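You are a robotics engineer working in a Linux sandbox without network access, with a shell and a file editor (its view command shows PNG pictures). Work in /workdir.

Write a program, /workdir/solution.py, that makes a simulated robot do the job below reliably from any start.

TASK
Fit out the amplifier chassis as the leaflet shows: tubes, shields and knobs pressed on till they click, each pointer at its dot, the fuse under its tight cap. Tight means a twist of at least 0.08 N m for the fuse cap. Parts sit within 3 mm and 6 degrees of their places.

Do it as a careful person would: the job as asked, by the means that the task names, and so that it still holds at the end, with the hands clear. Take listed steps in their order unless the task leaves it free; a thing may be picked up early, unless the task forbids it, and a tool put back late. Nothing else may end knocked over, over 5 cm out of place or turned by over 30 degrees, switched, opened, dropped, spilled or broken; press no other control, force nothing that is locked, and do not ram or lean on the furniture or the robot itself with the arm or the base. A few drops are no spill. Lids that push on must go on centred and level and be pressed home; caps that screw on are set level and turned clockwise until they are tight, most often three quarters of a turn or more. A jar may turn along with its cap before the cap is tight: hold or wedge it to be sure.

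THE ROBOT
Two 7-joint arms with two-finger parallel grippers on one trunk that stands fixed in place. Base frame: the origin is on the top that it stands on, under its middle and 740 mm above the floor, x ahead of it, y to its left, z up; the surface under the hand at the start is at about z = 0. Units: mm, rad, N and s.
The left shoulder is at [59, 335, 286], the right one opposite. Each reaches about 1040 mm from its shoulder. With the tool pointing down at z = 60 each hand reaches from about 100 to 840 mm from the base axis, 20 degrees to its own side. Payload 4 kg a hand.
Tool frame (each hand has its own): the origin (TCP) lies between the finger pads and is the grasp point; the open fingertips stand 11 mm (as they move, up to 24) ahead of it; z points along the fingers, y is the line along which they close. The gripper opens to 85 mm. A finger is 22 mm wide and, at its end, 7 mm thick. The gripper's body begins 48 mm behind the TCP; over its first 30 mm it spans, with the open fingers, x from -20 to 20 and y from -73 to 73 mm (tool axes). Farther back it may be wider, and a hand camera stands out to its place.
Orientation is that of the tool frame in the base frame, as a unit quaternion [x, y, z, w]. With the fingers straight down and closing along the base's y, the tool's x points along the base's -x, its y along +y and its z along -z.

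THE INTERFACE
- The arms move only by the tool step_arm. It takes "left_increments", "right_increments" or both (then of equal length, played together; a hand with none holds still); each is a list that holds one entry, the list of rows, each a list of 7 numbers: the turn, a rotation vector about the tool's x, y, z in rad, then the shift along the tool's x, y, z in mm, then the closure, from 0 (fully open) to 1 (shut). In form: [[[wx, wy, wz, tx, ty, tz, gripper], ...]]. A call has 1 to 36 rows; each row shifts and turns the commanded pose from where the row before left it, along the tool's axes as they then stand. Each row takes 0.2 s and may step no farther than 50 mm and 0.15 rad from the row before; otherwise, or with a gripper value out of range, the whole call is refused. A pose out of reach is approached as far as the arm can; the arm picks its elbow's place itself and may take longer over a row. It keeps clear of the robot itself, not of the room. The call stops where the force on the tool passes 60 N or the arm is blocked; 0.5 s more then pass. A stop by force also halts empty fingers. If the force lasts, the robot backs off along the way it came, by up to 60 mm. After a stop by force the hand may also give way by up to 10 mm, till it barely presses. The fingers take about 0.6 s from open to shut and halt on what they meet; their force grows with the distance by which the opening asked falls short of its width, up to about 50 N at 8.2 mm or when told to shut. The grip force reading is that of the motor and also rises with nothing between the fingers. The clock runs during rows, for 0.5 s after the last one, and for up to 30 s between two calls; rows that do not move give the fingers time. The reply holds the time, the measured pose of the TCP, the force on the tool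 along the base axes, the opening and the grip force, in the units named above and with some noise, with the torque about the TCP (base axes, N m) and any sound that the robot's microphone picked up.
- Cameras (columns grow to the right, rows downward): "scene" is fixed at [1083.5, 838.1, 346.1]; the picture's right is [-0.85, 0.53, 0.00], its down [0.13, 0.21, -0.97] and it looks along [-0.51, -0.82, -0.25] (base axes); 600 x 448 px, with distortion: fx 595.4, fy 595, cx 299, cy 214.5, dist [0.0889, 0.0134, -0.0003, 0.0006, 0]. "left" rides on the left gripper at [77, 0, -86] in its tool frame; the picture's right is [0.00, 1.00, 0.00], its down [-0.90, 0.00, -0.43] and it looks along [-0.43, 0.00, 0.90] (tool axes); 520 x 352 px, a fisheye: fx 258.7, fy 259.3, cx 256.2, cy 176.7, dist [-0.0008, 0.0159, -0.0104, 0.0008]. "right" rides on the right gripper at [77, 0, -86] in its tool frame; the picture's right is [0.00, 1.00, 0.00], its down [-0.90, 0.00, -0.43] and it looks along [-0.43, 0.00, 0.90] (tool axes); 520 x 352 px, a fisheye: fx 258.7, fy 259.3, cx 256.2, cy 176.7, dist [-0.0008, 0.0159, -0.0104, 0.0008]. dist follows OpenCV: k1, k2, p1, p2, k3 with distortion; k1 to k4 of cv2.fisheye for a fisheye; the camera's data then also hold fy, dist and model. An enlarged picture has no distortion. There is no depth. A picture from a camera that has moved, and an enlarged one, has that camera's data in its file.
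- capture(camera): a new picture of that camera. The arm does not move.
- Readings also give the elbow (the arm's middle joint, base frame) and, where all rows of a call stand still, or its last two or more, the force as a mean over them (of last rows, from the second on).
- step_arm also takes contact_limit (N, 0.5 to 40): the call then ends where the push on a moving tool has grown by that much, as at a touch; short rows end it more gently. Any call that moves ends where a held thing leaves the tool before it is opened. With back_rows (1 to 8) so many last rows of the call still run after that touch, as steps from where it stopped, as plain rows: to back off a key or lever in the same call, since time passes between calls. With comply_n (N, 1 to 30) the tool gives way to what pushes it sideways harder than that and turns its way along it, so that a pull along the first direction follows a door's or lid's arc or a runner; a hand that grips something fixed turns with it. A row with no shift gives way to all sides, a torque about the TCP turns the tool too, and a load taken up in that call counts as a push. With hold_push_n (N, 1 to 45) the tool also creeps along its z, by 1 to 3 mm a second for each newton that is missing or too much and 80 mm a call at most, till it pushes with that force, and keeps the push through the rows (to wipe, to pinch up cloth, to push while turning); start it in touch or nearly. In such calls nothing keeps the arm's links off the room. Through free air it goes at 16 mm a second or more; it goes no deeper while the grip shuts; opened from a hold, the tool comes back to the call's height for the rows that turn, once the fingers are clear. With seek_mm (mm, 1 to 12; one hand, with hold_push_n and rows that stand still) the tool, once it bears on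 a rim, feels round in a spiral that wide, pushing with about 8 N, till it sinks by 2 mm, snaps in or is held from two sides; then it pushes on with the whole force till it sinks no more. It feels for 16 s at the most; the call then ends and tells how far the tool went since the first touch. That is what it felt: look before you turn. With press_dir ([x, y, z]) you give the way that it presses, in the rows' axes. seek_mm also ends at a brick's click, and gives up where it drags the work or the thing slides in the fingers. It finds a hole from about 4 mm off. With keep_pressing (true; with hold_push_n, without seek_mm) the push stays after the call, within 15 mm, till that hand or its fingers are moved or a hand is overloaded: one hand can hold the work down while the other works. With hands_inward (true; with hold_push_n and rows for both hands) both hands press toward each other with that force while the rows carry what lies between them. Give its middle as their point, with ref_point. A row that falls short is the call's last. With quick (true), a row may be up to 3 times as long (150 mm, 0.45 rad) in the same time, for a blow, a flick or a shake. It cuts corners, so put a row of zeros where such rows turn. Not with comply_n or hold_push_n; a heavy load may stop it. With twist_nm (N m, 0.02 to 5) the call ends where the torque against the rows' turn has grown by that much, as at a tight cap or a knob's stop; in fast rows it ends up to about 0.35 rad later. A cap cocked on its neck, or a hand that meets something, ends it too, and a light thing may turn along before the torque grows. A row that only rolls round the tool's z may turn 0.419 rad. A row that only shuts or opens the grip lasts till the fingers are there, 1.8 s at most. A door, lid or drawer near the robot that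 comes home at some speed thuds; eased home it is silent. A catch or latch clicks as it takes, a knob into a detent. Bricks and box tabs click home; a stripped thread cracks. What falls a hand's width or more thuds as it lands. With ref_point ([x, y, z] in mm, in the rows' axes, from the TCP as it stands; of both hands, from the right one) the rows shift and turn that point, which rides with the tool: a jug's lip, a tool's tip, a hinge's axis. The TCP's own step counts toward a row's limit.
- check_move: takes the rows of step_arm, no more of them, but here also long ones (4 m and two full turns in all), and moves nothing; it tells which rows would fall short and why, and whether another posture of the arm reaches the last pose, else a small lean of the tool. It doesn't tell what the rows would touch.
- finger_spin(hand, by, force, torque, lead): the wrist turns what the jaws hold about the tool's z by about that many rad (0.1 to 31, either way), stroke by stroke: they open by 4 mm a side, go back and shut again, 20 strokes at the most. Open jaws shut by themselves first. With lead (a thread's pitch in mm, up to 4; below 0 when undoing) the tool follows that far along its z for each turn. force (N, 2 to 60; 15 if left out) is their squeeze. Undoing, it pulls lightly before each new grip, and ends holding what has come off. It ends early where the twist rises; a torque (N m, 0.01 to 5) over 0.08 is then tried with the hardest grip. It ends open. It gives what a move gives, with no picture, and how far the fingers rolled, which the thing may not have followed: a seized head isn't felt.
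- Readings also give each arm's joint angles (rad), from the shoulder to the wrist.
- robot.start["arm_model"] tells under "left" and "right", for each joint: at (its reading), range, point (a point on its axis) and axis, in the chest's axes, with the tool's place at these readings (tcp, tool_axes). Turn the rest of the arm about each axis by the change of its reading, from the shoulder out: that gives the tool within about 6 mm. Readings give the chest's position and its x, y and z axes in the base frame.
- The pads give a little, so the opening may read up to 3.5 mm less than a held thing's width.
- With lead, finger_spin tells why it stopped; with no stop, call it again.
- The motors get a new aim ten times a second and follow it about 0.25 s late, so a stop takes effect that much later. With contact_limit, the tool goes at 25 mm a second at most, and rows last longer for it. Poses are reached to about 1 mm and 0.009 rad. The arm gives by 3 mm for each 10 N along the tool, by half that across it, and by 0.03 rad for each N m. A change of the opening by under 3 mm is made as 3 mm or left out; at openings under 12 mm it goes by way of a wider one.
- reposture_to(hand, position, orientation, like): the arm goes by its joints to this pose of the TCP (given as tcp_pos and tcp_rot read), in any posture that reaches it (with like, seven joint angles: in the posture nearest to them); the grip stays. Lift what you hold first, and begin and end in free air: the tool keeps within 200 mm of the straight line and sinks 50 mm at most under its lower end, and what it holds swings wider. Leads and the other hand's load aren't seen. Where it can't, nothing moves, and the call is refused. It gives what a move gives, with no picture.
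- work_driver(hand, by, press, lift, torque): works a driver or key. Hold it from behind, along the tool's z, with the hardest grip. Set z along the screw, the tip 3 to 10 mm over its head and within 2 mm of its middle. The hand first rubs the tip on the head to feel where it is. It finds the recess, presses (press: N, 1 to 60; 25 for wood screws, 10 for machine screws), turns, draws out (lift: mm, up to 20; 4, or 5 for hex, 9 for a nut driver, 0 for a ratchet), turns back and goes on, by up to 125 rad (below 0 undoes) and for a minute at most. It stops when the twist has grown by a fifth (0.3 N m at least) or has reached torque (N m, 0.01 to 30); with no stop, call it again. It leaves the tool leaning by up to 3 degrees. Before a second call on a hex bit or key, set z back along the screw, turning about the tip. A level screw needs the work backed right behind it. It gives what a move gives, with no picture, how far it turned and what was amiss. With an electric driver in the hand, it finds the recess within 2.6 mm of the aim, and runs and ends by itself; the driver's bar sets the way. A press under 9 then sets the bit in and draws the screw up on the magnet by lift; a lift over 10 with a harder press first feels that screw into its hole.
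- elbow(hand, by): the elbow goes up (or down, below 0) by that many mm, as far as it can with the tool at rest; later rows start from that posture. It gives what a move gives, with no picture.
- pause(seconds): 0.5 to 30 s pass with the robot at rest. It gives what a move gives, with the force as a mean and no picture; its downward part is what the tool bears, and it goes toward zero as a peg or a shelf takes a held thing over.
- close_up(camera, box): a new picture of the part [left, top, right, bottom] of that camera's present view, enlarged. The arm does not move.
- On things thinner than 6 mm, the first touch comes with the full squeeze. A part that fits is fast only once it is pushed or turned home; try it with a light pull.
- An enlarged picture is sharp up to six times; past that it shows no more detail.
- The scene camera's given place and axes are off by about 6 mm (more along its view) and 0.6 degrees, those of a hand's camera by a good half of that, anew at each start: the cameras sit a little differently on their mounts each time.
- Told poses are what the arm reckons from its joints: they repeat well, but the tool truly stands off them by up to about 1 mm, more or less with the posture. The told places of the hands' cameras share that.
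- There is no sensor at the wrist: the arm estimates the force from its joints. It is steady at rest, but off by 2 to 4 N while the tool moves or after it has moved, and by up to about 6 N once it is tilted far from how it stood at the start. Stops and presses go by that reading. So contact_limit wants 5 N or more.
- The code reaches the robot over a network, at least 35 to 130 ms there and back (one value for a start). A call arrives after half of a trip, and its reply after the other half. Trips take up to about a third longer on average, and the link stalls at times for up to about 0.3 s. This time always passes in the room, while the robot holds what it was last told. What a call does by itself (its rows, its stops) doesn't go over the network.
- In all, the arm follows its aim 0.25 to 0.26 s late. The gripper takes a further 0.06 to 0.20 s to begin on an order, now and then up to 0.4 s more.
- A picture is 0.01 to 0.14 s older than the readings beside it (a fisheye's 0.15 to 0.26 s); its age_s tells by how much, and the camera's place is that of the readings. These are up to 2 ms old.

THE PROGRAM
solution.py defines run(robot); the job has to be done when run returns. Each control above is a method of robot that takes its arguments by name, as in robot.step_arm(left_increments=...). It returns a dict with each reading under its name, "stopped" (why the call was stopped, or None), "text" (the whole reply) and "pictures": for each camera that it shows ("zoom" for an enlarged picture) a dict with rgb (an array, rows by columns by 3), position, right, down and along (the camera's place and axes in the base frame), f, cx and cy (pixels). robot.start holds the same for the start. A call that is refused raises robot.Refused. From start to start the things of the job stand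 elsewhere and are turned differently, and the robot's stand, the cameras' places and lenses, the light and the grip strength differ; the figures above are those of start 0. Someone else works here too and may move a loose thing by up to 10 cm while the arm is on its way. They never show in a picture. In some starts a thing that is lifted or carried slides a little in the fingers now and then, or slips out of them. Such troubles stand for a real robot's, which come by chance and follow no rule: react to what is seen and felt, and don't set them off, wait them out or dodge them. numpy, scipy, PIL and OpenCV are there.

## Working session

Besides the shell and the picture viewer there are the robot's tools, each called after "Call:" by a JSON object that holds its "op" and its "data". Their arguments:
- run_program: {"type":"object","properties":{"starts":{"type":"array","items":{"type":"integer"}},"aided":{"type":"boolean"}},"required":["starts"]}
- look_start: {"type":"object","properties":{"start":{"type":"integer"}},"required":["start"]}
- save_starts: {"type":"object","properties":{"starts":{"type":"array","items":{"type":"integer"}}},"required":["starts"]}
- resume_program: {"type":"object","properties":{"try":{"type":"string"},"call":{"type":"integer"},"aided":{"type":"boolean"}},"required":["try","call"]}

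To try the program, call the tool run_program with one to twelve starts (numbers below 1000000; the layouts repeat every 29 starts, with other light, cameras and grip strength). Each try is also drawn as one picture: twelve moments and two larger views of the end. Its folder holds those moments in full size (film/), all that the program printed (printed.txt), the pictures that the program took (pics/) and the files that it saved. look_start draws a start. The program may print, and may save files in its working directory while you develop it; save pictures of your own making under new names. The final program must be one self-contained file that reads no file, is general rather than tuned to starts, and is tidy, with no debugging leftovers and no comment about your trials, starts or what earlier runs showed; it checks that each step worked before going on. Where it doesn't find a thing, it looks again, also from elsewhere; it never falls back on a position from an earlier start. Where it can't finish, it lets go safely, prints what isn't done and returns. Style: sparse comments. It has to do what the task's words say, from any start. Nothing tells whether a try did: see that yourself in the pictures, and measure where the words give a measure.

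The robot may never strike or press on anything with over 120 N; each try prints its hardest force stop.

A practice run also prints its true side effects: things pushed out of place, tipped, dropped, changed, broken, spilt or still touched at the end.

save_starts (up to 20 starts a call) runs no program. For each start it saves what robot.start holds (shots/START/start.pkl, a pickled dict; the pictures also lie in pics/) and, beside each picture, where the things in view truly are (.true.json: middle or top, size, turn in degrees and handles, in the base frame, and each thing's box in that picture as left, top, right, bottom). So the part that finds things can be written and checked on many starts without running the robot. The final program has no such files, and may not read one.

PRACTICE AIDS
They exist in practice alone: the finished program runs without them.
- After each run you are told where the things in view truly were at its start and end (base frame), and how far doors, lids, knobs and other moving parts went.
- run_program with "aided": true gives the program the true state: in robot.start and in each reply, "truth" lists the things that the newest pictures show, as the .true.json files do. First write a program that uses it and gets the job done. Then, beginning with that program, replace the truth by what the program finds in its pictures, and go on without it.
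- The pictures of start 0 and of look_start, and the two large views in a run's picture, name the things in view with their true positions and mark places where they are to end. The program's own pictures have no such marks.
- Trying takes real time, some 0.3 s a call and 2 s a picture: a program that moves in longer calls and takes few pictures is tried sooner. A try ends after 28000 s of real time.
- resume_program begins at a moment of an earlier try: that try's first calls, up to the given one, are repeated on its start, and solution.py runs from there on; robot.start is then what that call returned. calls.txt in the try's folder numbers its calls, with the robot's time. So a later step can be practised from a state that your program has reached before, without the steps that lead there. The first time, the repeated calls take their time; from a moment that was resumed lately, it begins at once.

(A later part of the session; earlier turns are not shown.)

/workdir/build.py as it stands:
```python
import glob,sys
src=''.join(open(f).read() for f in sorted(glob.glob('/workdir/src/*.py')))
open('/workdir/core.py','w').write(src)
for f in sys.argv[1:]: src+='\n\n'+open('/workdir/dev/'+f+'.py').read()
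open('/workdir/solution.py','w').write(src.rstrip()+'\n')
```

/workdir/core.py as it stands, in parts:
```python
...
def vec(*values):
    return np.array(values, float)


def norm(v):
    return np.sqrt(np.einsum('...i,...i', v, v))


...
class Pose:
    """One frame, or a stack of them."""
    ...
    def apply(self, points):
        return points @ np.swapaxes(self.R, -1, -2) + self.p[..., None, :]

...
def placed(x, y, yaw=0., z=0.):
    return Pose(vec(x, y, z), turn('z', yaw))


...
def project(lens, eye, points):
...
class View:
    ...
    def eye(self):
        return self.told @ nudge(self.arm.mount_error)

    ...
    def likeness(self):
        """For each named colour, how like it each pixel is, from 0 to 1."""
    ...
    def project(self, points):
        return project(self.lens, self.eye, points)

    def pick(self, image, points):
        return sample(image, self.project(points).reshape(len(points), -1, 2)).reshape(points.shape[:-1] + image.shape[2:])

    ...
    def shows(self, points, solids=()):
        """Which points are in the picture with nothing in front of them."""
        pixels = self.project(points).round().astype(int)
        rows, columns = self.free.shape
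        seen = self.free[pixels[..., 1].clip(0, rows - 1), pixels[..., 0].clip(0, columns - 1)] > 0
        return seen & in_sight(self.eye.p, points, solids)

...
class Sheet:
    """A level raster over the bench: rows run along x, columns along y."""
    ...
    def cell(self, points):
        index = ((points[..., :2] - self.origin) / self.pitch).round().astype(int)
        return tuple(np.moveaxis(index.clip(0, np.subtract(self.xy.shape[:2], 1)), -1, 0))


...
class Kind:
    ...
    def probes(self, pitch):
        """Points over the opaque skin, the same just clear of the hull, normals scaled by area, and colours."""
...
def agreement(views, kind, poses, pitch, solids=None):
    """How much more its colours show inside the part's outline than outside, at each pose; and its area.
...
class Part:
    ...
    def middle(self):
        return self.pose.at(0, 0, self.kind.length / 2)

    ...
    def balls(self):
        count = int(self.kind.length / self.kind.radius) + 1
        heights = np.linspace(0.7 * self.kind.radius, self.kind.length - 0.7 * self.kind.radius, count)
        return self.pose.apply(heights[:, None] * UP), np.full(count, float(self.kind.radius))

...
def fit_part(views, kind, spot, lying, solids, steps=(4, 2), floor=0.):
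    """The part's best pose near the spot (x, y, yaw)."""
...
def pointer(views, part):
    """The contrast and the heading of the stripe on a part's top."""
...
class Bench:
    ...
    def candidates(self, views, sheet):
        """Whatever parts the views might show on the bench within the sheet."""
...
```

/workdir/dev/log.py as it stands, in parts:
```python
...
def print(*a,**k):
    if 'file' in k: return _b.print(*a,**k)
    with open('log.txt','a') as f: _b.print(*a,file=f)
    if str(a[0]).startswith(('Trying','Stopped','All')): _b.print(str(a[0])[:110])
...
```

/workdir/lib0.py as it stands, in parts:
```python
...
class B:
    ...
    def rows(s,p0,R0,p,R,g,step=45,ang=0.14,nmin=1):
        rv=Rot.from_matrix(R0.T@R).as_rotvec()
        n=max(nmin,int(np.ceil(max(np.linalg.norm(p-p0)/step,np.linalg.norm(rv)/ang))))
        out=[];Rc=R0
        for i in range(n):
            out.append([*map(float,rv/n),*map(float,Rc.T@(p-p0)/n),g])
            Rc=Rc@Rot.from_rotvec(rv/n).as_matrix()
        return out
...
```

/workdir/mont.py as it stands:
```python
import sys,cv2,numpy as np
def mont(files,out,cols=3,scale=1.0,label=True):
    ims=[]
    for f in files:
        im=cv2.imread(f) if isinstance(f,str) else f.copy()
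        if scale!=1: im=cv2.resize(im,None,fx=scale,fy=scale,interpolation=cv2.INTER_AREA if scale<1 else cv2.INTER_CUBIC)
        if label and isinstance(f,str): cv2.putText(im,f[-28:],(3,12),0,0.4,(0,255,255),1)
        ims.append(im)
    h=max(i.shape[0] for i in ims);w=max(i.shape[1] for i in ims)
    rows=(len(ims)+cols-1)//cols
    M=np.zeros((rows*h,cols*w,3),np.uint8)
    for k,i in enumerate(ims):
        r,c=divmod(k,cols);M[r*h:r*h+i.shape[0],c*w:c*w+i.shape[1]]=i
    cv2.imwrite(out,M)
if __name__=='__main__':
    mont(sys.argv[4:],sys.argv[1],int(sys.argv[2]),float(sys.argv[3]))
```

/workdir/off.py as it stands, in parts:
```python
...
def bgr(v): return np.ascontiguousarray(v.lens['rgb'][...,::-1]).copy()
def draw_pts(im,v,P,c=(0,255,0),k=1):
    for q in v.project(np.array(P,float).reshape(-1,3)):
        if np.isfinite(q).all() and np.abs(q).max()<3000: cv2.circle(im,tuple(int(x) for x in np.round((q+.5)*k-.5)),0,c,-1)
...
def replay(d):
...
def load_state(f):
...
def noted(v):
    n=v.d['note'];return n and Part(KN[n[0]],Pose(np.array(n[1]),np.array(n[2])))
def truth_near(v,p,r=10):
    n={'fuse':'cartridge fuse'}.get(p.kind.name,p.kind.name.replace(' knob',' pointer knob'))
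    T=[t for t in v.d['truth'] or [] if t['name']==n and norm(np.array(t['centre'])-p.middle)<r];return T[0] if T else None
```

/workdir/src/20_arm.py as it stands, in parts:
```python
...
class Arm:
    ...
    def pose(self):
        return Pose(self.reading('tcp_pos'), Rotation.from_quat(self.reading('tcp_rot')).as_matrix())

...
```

```bash
cd /workdir && cat t31.py; cat t20.py; python3 build.py hooks log
```

```text
from off import *
import sys
def noted(v):
    n=v.d['note'];return n and Part(KN[n[0]],Pose(np.array(n[1]),np.array(n[2])))
ims=[]
for d in sys.argv[1:]:
    s,rig,V,C,wide,close=replay(d)
    S=sorted(glob.glob(d+'/s*.pkl'));ST=[load_state(f) for f in S]
    for i,v in enumerate(V):
        F=[f for f in ST if f.d['n']<=i]
        if not F: continue
        b=F[-1].bench;p=noted(v)
        if v.d['tag']=='press_in':
            sol=[x for q in b.fitted+[p] for x in q.solids]+chassis_solids(C)[1:5]
            fr,sh=fit_edges(v,b.chassis,CHASSIS_EDGES,sol)
            seen=v.shows(b.chassis.apply(CHASSIS_EDGES[0])+UP,sol).sum()
            print(s,i+1,'hover',p.kind.name,(fr.p-b.chassis.p).round(1),round(wrap(fr.yaw-b.chassis.yaw),1),round(sh,2),seen,[round(fit_edges(v,b.chassis@placed(*m),CHASSIS_EDGES,sol)[1],2) for m in((20,0),(0,30),(-30,40))])
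            ims.append(bgr(v))
        if v.d['tag']=='confirm':
            sc=agreement([v],p.kind,p.pose[None],2,b.screens)[0][0]
            print(s,i+1,'confirm',p.kind.name,'L'*p.lying,round(sc,2),[round(agreement([v],p.kind,(p.pose+vec(*m,0))[None],2,b.screens)[0][0],2) for m in((8,0),(0,8),(-8,0),(0,-8))])
mont(ims[:20],'v/m.png',5,0.55)
from off import *
import sys,time
for d in sys.argv[1:]:
    s,rig,V,C,wide,close=replay(d);t=time.time()
    B=Bench(C);B.find_leaflets(wide);B.find_rack(close);t1=time.time()
    B.take_stock(close,Sheet((320,900),C.p[1]+vec(-600,560),4));B.find_clutter(wide+close)
    T=true_parts(s%29);out=[];hit=set()
    for c in B.loose:
        i=min(range(len(T)),key=lambda i:norm(T[i][1]-c.middle));t=T[i];ok=t[0] is c.kind and t[2]==c.lying and norm(t[1]-c.middle)<7
        if ok: hit.add(i)
        else: out.append(f'FALSE {c.kind.name[:6]}{"L" if c.lying else "S"} {c.score:.2f} {c.middle.round()}')
    out+=[f'MISS {t[0].name[:6]}{t[1]}' for i,t in enumerate(T) if i not in hit]
    print(s,len(B.leaflets),round(time.time()-t1,1),*out)
    im=np.dstack([(B.clutter[0].away<1)*255,B.bare*90,B.covered(B.solids()[:len(B.fixtures)]+[x for p in B.loose for x in p.solids],0)*200]).astype(np.uint8)
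    im[B.sheet.cell(B.free_places(Part(POWER,placed(0,0)),True).at(0,0,44))]=255
    cv2.imwrite(f'v/map{s}.png',im[::-1,::-1])
```

```bash
cd /workdir && export OMP_NUM_THREADS=1 OPENBLAS_NUM_THREADS=1 && cat > t41.py <<'E'
from off import *
import sys
ims=[];rows=[]
for d in sys.argv[1:]:
    s,rig,V,C,wide,close=replay(d)
    S=sorted(glob.glob(d+'/s*.pkl'));F=load_state(S[0]);b=F.bench
    for i,v in enumerate(V):
        p=noted(v)
        if v.d['tag']=='confirm' and p.middle[0]>340:
            vis=v.shows(p.balls[0],b.screens).mean()
            seen=fit_part([v],p.kind,p.spot,p.lying,b.screens,(3,),p.floor)
            t=truth_near(v,p)
            moved=max(fit_part([v],p.kind,p.spot+[*m,0],p.lying,b.screens,(3,),p.floor).score for m in((0,0),))
            rows.append((round(seen.score,2),round(norm(seen.middle-p.middle),1)))
            if seen.score<0.3 or norm(seen.middle-p.middle)>5 or not t:
                print(s,i+1,p.kind.name,'vis',vis,'score',round(seen.score,2),'d',(seen.middle-p.middle).round(1),'true' ,t and (t['centre']-p.middle).round(1));
                im=bgr(v);draw_pts(im,v,p.pose.apply(p.kind.probes(4)[0]));ims.append(im)
print(len(rows));mont(ims[:12],'v/m.png',4,0.6)
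E
python3 t41.py runs/029_start{3,6,7,8,10,11,12}
```

```text
3 51 preamp tube vis 1.0 score 0.52 d [-6.  3.  0.] true [-0.  -0.3  0.5]
3 73 tube shield vis 1.0 score 0.92 d [-6.  3.  0.] true [-1.5  0.7  0. ]
6 80 fuse vis 0.0 score 0.2 d [0. 0. 0.] true [ 0.  -1.1  0. ]
7 50 power tube vis 1.0 score 0.54 d [-3. -9.  0.] true [-1.  -0.  -0.5]
7 98 preamp tube vis 1.0 score 0.62 d [3. 0. 0.] true None
7 101 preamp tube vis 1.0 score 0.75 d [3. 0. 0.] true None
7 104 preamp tube vis 1.0 score 0.64 d [0. 0. 0.] true None
8 29 rectifier tube vis 1.0 score 0.29 d [0. 0. 0.] true [-4.   3.5  0.5]
8 36 power tube vis 0.8333333333333334 score 0.44 d [ 0. -9.  0.] true [-1.   2.  -0.5]
8 62 tube shield vis 1.0 score 0.06 d [ 3. -3.  0.] true None
8 97 fuse vis 0.0 score 0.0 d [0. 0. 0.] true [-1.9  1.2  0. ]
11 47 power tube vis 1.0 score 0.72 d [-9.  3.  0.] true [-1.5  2.1 -0.5]
11 50 power tube vis 1.0 score 0.72 d [-9.  3.  0.] true [-1.5  2.1 -0.5]
11 53 power tube vis 1.0 score 0.67 d [-6.  6.  0.] true [-2.   2.1 -0.5]
11 70 preamp tube vis 1.0 score 0.64 d [-6.  0.  0.] true [0.  1.6 0.5]
12 42 power tube vis 1.0 score 0.73 d [-6. -3.  0.] true [-2.   1.1 -0.5]
12 63 preamp tube vis 1.0 score 0.58 d [-6. -3.  0.] true [-0.3  0.1  0.5]
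12 92 fuse vis 0.0 score 0.14 d [0. 0. 0.] true [-0.2  0.7  0. ]
125
```

View /workdir/v/m.png

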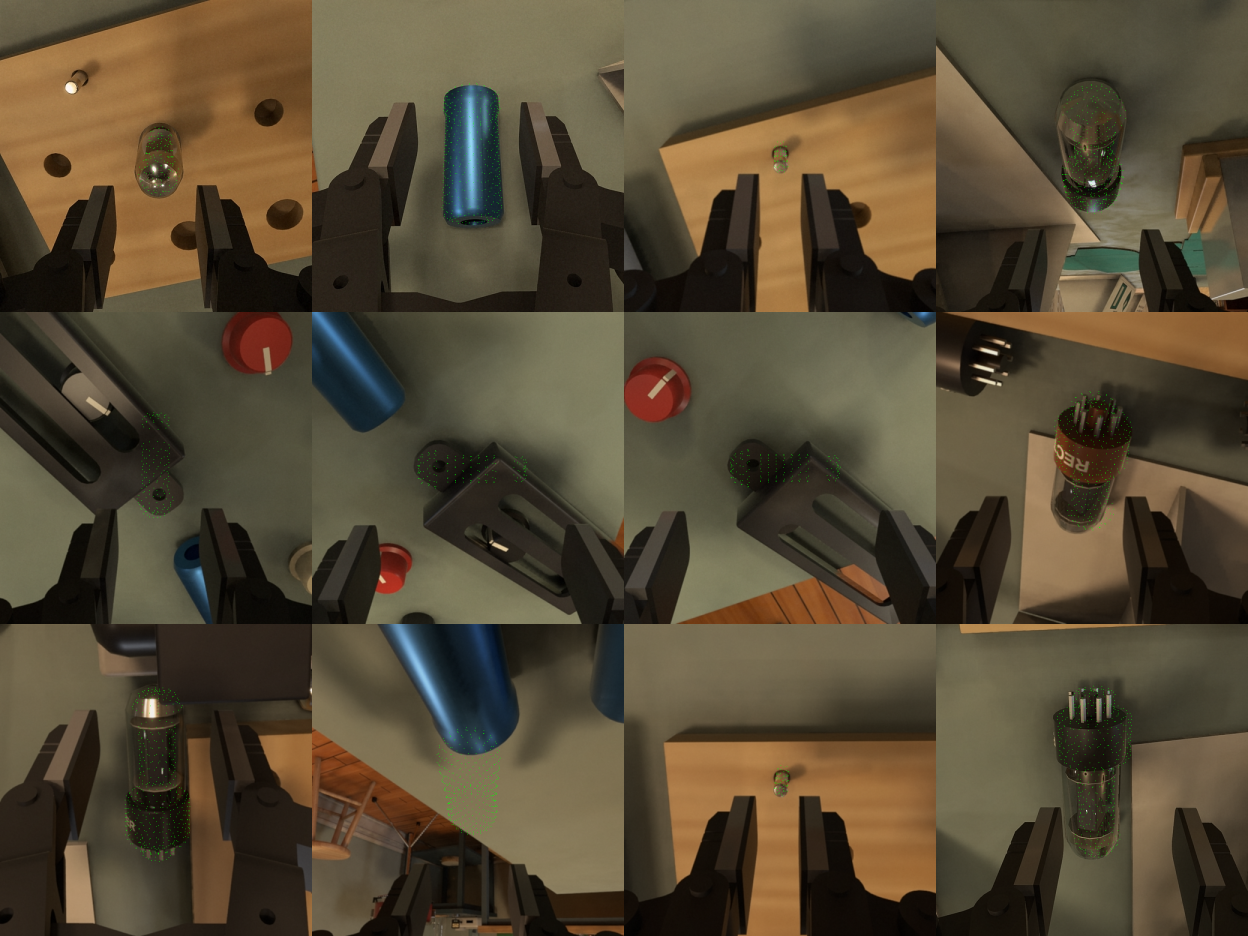

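```bash
cd /workdir && export OMP_NUM_THREADS=1 OPENBLAS_NUM_THREADS=1 && cat > t41.py <<'E'
from off import *
import sys
rows=[]
for d in sys.argv[1:]:
    s,rig,V,C,wide,close=replay(d)
    S=sorted(glob.glob(d+'/s*.pkl'));F=load_state(S[0]);b=F.bench
    for i,v in enumerate(V):
        p=noted(v)
        if v.d['tag']=='confirm' and p.middle[0]>340 and v.shows(p.balls[0],b.screens).mean()>0.6:
            sc=agreement([v],p.kind,p.pose@Pose(np.zeros((1,3)),np.eye(3)[None]),3,b.screens)[0][0]
            seen=fit_part([v],p.kind,p.spot,p.lying,b.screens,(3,),p.floor)
            rows.append((round(sc,2),round(sc/seen.score,2),s,i+1,p.kind.name,bool(truth_near(v,p))))
for r in sorted(rows)[:8]: print(r)
for r in sorted(rows,key=lambda r:r[1])[:6]: print(r)
E
python3 t41.py runs/029_start{3,6,7,8,10,11,12} runs/028_start{0,1,2,5}; grep -n "black knob\|SEARCH\|Trying" runs/029_start6/log.txt | cut -c1-150 | head -20
```

```text
(np.float64(0.04), np.float64(0.56), 8, 62, 'tube shield', False)
(np.float64(0.24), np.float64(0.86), 8, 29, 'rectifier tube', True)
(np.float64(0.26), np.float64(0.59), 8, 36, 'power tube', True)
(np.float64(0.35), np.float64(0.87), 8, 55, 'preamp tube', True)
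(np.float64(0.36), np.float64(0.62), 6, 55, 'preamp tube', True)
(np.float64(0.37), np.float64(0.86), 6, 40, 'power tube', True)
(np.float64(0.37), np.float64(0.97), 11, 38, 'rectifier tube', True)
(np.float64(0.38), np.float64(1.1), 0, 94, 'red knob', True)
(np.float64(0.04), np.float64(0.56), 8, 62, 'tube shield', False)
(np.float64(0.26), np.float64(0.59), 8, 36, 'power tube', True)
(np.float64(0.36), np.float64(0.62), 6, 55, 'preamp tube', True)
(np.float64(0.43), np.float64(0.67), 11, 70, 'preamp tube', True)
(np.float64(0.43), np.float64(0.69), 7, 98, 'preamp tube', False)
(np.float64(0.48), np.float64(0.75), 3, 58, 'preamp tube', True)
101:== black knob call 667 cpu 70
102:  674 black knob left seat [549. 726.   9.]  cost 12 score 0.73
103:   [pick] black knob [ 0.  -0.7 -0.5] tilt 0 / 0.0 yaw 0 
104:   [held] black knob [-0.  -0.3  0.4] tilt 0 / 0.2 yaw -1 
108:== black knob call 697 cpu 72
109:   SEARCH 697 93
110:Trying again: no black knob could be taken.
111:   SEARCH 738 111
112:Trying again: no black knob could be taken.
113:  784 black knob left shift to [584. 666.] [774. 530.   9.]  cost 36 score 0.73
114:   [pick] black knob [ 0.  -1.2 -0.5] tilt 0 / 0.0 yaw 1 
115:   [held] black knob [ 0.9 -0.  -0.7] tilt 5 / 0.3 yaw 15 !!
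117:  807 black knob left seat [585. 666.  10.]  cost 11 score 0.73
118:   [pick] black knob [ 0.  -0.3 -0.5] tilt 0 / 0.0 yaw 0 
119:   [held] black knob [ 0.5 -0.3  1.8] tilt 0 / 0.2 yaw 0 
```

```bash
cd /workdir && export OMP_NUM_THREADS=1 OPENBLAS_NUM_THREADS=1 && cat > t42.py <<'E'
from off import *
for f in sorted(glob.glob('runs/029_start6/s*.pkl'))[::4]+['runs/029_start6/s0697.pkl','runs/029_start6/s0738.pkl']:
    F=load_state(f);print(f,[(p.kind.name[:5],p.middle.round().tolist(),round(p.score,2)) for p in F.bench.loose if p.kind.length<30])
F=load_state('runs/029_start6/s0697.pkl');b=F.bench;print(b.chassis.p,b.chassis.yaw)
s,rig,V,C,wide,close=replay('runs/029_start6')
P=vec(774,530,10);ims=[]
for v in V[:20]+V[88:96]:
    if v.shows(P[None])[0] and v.lens.get('model')!='fisheye':
        u=v.project(P[None])[0].astype(int);im=cv2.copyMakeBorder(bgr(v),60,60,60,60,0)[u[1]:u[1]+120,u[0]:u[0]+120];ims.append(cv2.resize(im,None,fx=2,fy=2))
mont(ims[:8],'v/m.png',4,1)
E
python3 t42.py
```

```text
runs/029_start6/s0068.pkl [('red k', [722.0, 729.0, 9.0], np.float64(0.8)), ('cream', [626.0, 709.0, 9.0], np.float64(0.8)), ('fuse ', [764.0, 805.0, 12.0], np.float64(0.67)), ('black', [548.0, 727.0, 9.0], np.float64(0.61))]
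runs/029_start6/s0184.pkl [('red k', [722.0, 729.0, 9.0], np.float64(0.8)), ('cream', [626.0, 709.0, 9.0], np.float64(0.8)), ('fuse ', [764.0, 805.0, 12.0], np.float64(0.67)), ('black', [548.0, 727.0, 9.0], np.float64(0.61))]
runs/029_start6/s0315.pkl [('red k', [722.0, 729.0, 9.0], np.float64(0.8)), ('cream', [626.0, 709.0, 9.0], np.float64(0.8)), ('fuse ', [764.0, 805.0, 12.0], np.float64(0.67)), ('black', [548.0, 727.0, 9.0], np.float64(0.61))]
runs/029_start6/s0448.pkl [('red k', [722.0, 729.0, 9.0], np.float64(0.8)), ('cream', [626.0, 709.0, 9.0], np.float64(0.8)), ('fuse ', [764.0, 805.0, 12.0], np.float64(0.67)), ('black', [548.0, 727.0, 9.0], np.float64(0.61))]
runs/029_start6/s0633.pkl [('red k', [722.0, 729.0, 9.0], np.float64(0.8)), ('cream', [626.0, 709.0, 9.0], np.float64(0.8)), ('black', [548.0, 727.0, 9.0], np.float64(0.61))]
runs/029_start6/s0778.pkl [('black', [774.0, 531.0, 10.0], np.float64(0.68)), ('cream', [626.0, 709.0, 10.0], np.float64(0.55))]
runs/029_start6/s0697.pkl [('cream', [626.0, 709.0, 9.0], np.float64(0.8))]
runs/029_start6/s0738.pkl [('cream', [626.0, 709.0, 10.0], np.float64(0.85))]
[648.38 416.73   0.  ] -0.22808804702926885
```

View /workdir/v/m.png

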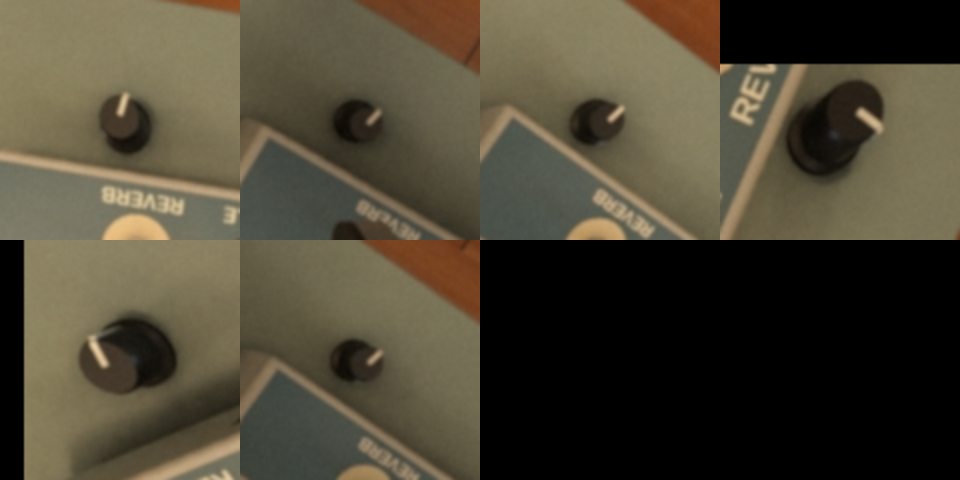

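```bash
cd /workdir && export OMP_NUM_THREADS=1 OPENBLAS_NUM_THREADS=1 && cat > t42.py <<'E'
from off import *
F=load_state('runs/029_start6/s0068.pkl');b=F.bench
s,rig,V,C,wide,close=replay('runs/029_start6')
P=vec(774,530,10)
print([ (int(v.shows(P[None])[0]),int(v.shows(P[None],b.screens)[0])) for v in close])
for p in b.candidates(close,Sheet((740,810),(500,570),4)): print(p.kind.name,p.lying,p.middle.round(),round(p.score,2),round(p.area),round(p.evidence),pointer(close,p))
print(b.top[b.sheet.cell(P)],ndimage.binary_erosion(b.top,iterations=2)[b.sheet.cell(P)])
for v in close: print(agreement([v],BLACK,placed(774,530)[None],2.5,b.screens), v.pick(v.likeness['black'],P[None,None]))
E
python3 t42.py
```

```text
[(1, 1), (1, 1), (0, 0), (0, 0), (0, 0), (0, 0), (0, 0)]
rectifier tube True [760. 532.  16.] 0.49 1452 273 (np.float64(0.034065780959072006), np.int64(8))
rectifier tube True [768. 532.  16.] 0.03 1419 -381 (np.float64(0.03657709101078982), np.int64(288))
rectifier tube True [784. 538.  16.] 0.21 1431 -127 (np.float64(0.25310612230060847), np.int64(120))
rectifier tube True [780. 532.  16.] 0.01 1419 -409 (np.float64(0.0077136843135374505), np.int64(320))
rectifier tube True [760. 536.  16.] 0.48 1491 274 (np.float64(0.036180167637751094), np.int64(348))
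rectifier tube True [768. 536.  16.] 0.07 1609 -367 (np.float64(0.010998007538957183), np.int64(284))
rectifier tube True [778. 546.  16.] 0.19 1476 -161 (np.float64(0.06007388488440207), np.int64(260))
rectifier tube True [772. 540.  16.] 0.06 1601 -389 (np.float64(0.036081075081964044), np.int64(32))
rectifier tube True [768. 522.  16.] 0.25 1605 -82 (np.float64(0.06171254399019249), np.int64(12))
rectifier tube True [776. 516.  16.] 0.07 1505 -347 (np.float64(0.02509445246742319), np.int64(348))
rectifier tube True [760. 544.  16.] 0.29 1503 -14 (np.float64(0.06492105319750469), np.int64(328))
rectifier tube True [768. 536.  16.] 0.09 1634 -336 (np.float64(0.10855142513733501), np.int64(216))
power tube False [766. 548.  44.] 0.29 1571 -209 (np.float64(0.03603894375780002), np.int64(324))
power tube False [774. 530.  44.] 0.24 1603 -294 (np.float64(0.043076520649128654), np.int64(344))
power tube True [758. 530.  16.] 0.47 1628 280 (np.float64(0.023681934669813186), np.int64(352))
power tube True [764. 524.  16.] 0.04 1636 -425 (np.float64(0.1827222961494574), np.int64(244))
power tube True [780. 508.  16.] 0.27 1682 -56 (np.float64(0.011720387768268605), np.int64(28))
power tube True [774. 528.  16.] 0.21 1828 -157 (np.float64(0.032410855221479865), np.int64(68))
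power tube True [760. 546.  16.] 0.46 1683 270 (np.float64(0.031131183839586195), np.int64(348))
power tube True [754. 560.  16.] 0.39 1814 171 (np.float64(0.08367732305052022), np.int64(264))
power tube True [752. 520.  16.] 0.39 1653 148 (np.float64(0.13320655329505127), np.int64(344))
power tube True [764. 526.  16.] 0.39 1727 154 (np.float64(0.006750646302452667), np.int64(316))
power tube True [780. 546.  16.] 0.21 1659 -146 (np.float64(0.11803924513431241), np.int64(180))
power tube True [772. 566.  16.] 0.25 1790 -97 (np.float64(0.01858243678850479), np.int64(40))
preamp tube False [770. 540.  28.] 0.67 437 110 (np.float64(0.2518820121737993), np.int64(60))
preamp tube True [772. 534.  11.] 0.54 528 126 (np.float64(0.03151815707556806), np.int64(348))
preamp tube True [778. 524.  11.] 0.52 583 127 (np.float64(0.16878231959301077), np.int64(92))
preamp tube True [772. 534.  11.] 0.52 516 112 (np.float64(0.08505720730707861), np.int64(356))
preamp tube True [772. 532.  11.] 0.49 585 109 (np.float64(0.05647560655147262), np.int64(20))
preamp tube True [770. 532.  11.] 0.53 572 133 (np.float64(0.3074614808460841), np.int64(324))
preamp tube True [772. 532.  11.] 0.52 542 121 (np.float64(0.03408873457257472), np.int64(4))
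preamp tube True [772. 534.  11.] 0.51 518 109 (np.float64(0.06827048394807544), np.int64(336))
preamp tube True [774. 534.  11.] 0.47 574 97 (np.float64(0.018463321095388695), np.int64(336))
fuse cap False [772. 534.  12.] 0.57 728 199 (np.float64(0.9790968064666405), np.int64(336))
black knob False [774. 530.  10.] 0.65 694 246 (np.float64(0.9617913806724587), np.int64(352))
True True
(array([0.68]), array([685.77])) [[1.]]
(array([0.61]), array([693.65])) [[1.]]
(array([0.]), array([705.1])) [[0.3]]
(array([0.]), array([706.11])) [[0.]]
(array([0.]), array([702.68])) [[0.]]
(array([0.]), array([687.32])) [[0.27]]
(array([0.]), array([682.67])) [[0.3]]
```

```bash
cd /workdir && cat runs/02[5-9]*/moves.txt | grep "since the first touch" | grep -o "stopped in row [0-9]* ([a-z ]*): [^;']*\|heard: [a-z, ]*" | sed 's/stopped in row [0-9]* ([a-z ]*): //' | sort | uniq -c; cat runs/02[5-9]*/moves.txt | grep -o "stopped[^:']*: [^;']*" | sed 's/^[^:]*: //' | sed 's/[0-9]\+/N/g' | sort | uniq -c | sort -rn; grep -h "SEEK.*False" runs/02[5-9]*/log.txt; grep -B1 -A4 "^616 " runs/029_start12/moves.txt | cut -c1-330
```

```text
      6 heard: snap
     56 it sank and bears again, or is held from two sides
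    167 the force on the tool changed by as much as was asked
     56 it sank and bears again, or is held from two sides
     25 the torque grew by the amount asked
     10 the held thing left the tool
      2 the force on the tool passed its limit at N N (the readings are from after the stop)
      1 the arm was blocked (hand on something outside)
      1 the arm was blocked
   SEEK 397 5 False
   SEEK 528 5 False
   SEEK 404 5 False
   SEEK 528 5 False
   SEEK 534 7 False
   SEEK 540 10 False
   SEEK 616 5 False
615 step l 1122.0 [727.0, -109.3, 123.8] e [-2.7, -1.0, -8.3] F [0.8, 1.6, -0.1] Mz 0.08 gap 25.5 q [0.6, 1.2, 0.0, 0.5, 0.1, 1.1, -0.3]  
616 repo l 1122.8 [726.9, -109.2, 123.3] e [-0.1, 0.1, -0.5] F [0.7, 1.6, -0.1] Mz 0.1 gap 25.5 q [0.6, 1.2, 0.0, 0.5, 0.1, 1.1, -0.3] ('dq', 0.0) 
617 step l 1123.8 [725.3, -109.9, 114.4] e [-0.6, -0.0, 0.3] F [1.5, 1.9, 2.1] Mz -0.06 gap 25.5 q [0.6, 1.2, 0.0, 0.6, 0.1, 1.1, -0.4]  
618 step l 1124.8 [725.6, -109.8, 114.8] e [-0.3, 0.1, 0.7] F [1.5, 2.0, 1.9] Mz -0.08 gap 25.5 q [0.6, 1.2, 0.0, 0.6, 0.1, 1.1, -0.4]  
619 step l 1126.6 [726.2, -110.5, 110.2] e [0.3, -0.6, 6.8] F [1.0, 0.6, 3.2] Mz -0.13 gap 25.5 q [0.6, 1.2, 0.0, 0.6, 0.1, 1.1, -0.4]  ["stopped in row 6 (left hand): the force on the tool changed by as much as was asked; the commanded pose now lies on the row's line, as far along as the tool got"]
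620 step l 1136.5 [724.4, -109.1, 106.4] e [-1.8, 1.4, -3.8] F [2.7, 0.3, 2.3] Mz 0.05 gap 25.3 q [0.6, 1.1, 0.0, 0.6, 0.1, 1.0, -0.4]  ['the left tool went since the first touch: [-2.3, 1.3, -3.9]', 'stopped in row 3 (left hand): it sank and bears again, or is held from two sides; the commanded pose is now the measured one']
```

```bash
cd /workdir && grep -A2 "^61[0-4] " runs/029_start12/moves.txt | cut -c1-420 | tail -7; grep -h "since the first touch" runs/02[89]*/moves.txt | grep -v "stopped" | cut -c100-500 | head
```

```text
611 step l 1100.7 [725.6, -110.0, 113.8] e [-0.3, -0.1, -0.3] F [0.8, 1.3, 1.7] Mz -0.1 gap 25.5 q [0.6, 1.2, 0.0, 0.6, 0.1, 1.1, -0.4]  
612 step l 1101.7 [725.7, -110.1, 114.2] e [-0.2, -0.2, 0.1] F [0.8, 1.3, 1.6] Mz -0.12 gap 25.5 q [0.6, 1.2, 0.0, 0.6, 0.1, 1.1, -0.4]  
613 step l 1103.5 [726.1, -110.4, 110.3] e [0.2, -0.5, 6.3] F [0.6, 1.4, 7.2] Mz -0.05 gap 25.5 q [0.6, 1.2, 0.0, 0.6, 0.1, 1.1, -0.4]  
614 step l 1120.2 [729.7, -108.3, 110.1] e [3.8, 1.6, 6.1] F [2.1, 2.7, 8.3] Mz 0.01 gap 25.5 q [0.6, 1.2, 0.0, 0.6, 0.1, 1.1, -0.3]  ['the left tool went since the first touch: [3.6, 2.3, -0.2]']
615 step l 1122.0 [727.0, -109.3, 123.8] e [-2.7, -1.0, -8.3] F [0.8, 1.6, -0.1] Mz 0.08 gap 25.5 q [0.6, 1.2, 0.0, 0.5, 0.1, 1.1, -0.3]  
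616 repo l 1122.8 [726.9, -109.2, 123.3] e [-0.1, 0.1, -0.5] F [0.7, 1.6, -0.1] Mz 0.1 gap 25.5 q [0.6, 1.2, 0.0, 0.5, 0.1, 1.1, -0.3] ('dq', 0.0) 
0.2, 1.2, -0.1, 0.8, -0.7, 1.4, 2.0]  ['the left tool went since the first touch: [-1.5, -0.3, -0.1]']
.3, 0.9, -0.0, 1.2, -0.0, 0.9, 0.2]  ['the right tool went since the first touch: [0.4, 0.9, 0.1]']
.1, 1.1, -0.1, 0.9, -0.8, 1.2, 1.9]  ['the left tool went since the first touch: [-1.5, -0.3, 0.0]']
-0.2, 0.9, 0.0, 1.3, 0.6, 1.1, 1.1]  ['the left tool went since the first touch: [-1.0, -9.4, -4.0]']
.2, 0.9, 0.0, 1.2, 0.5, 1.2, 1.1]  ['the left tool went since the first touch: [1.0, -6.3, -0.4]']
 [-0.2, 0.9, 0.0, 1.3, 0.6, 1.1, 1.1]  ['the left tool went since the first touch: [-4.6, 1.3, -0.5]']
6, 1.2, 0.0, 0.6, 0.1, 1.1, -0.3]  ['the left tool went since the first touch: [3.6, 2.3, -0.2]']
```

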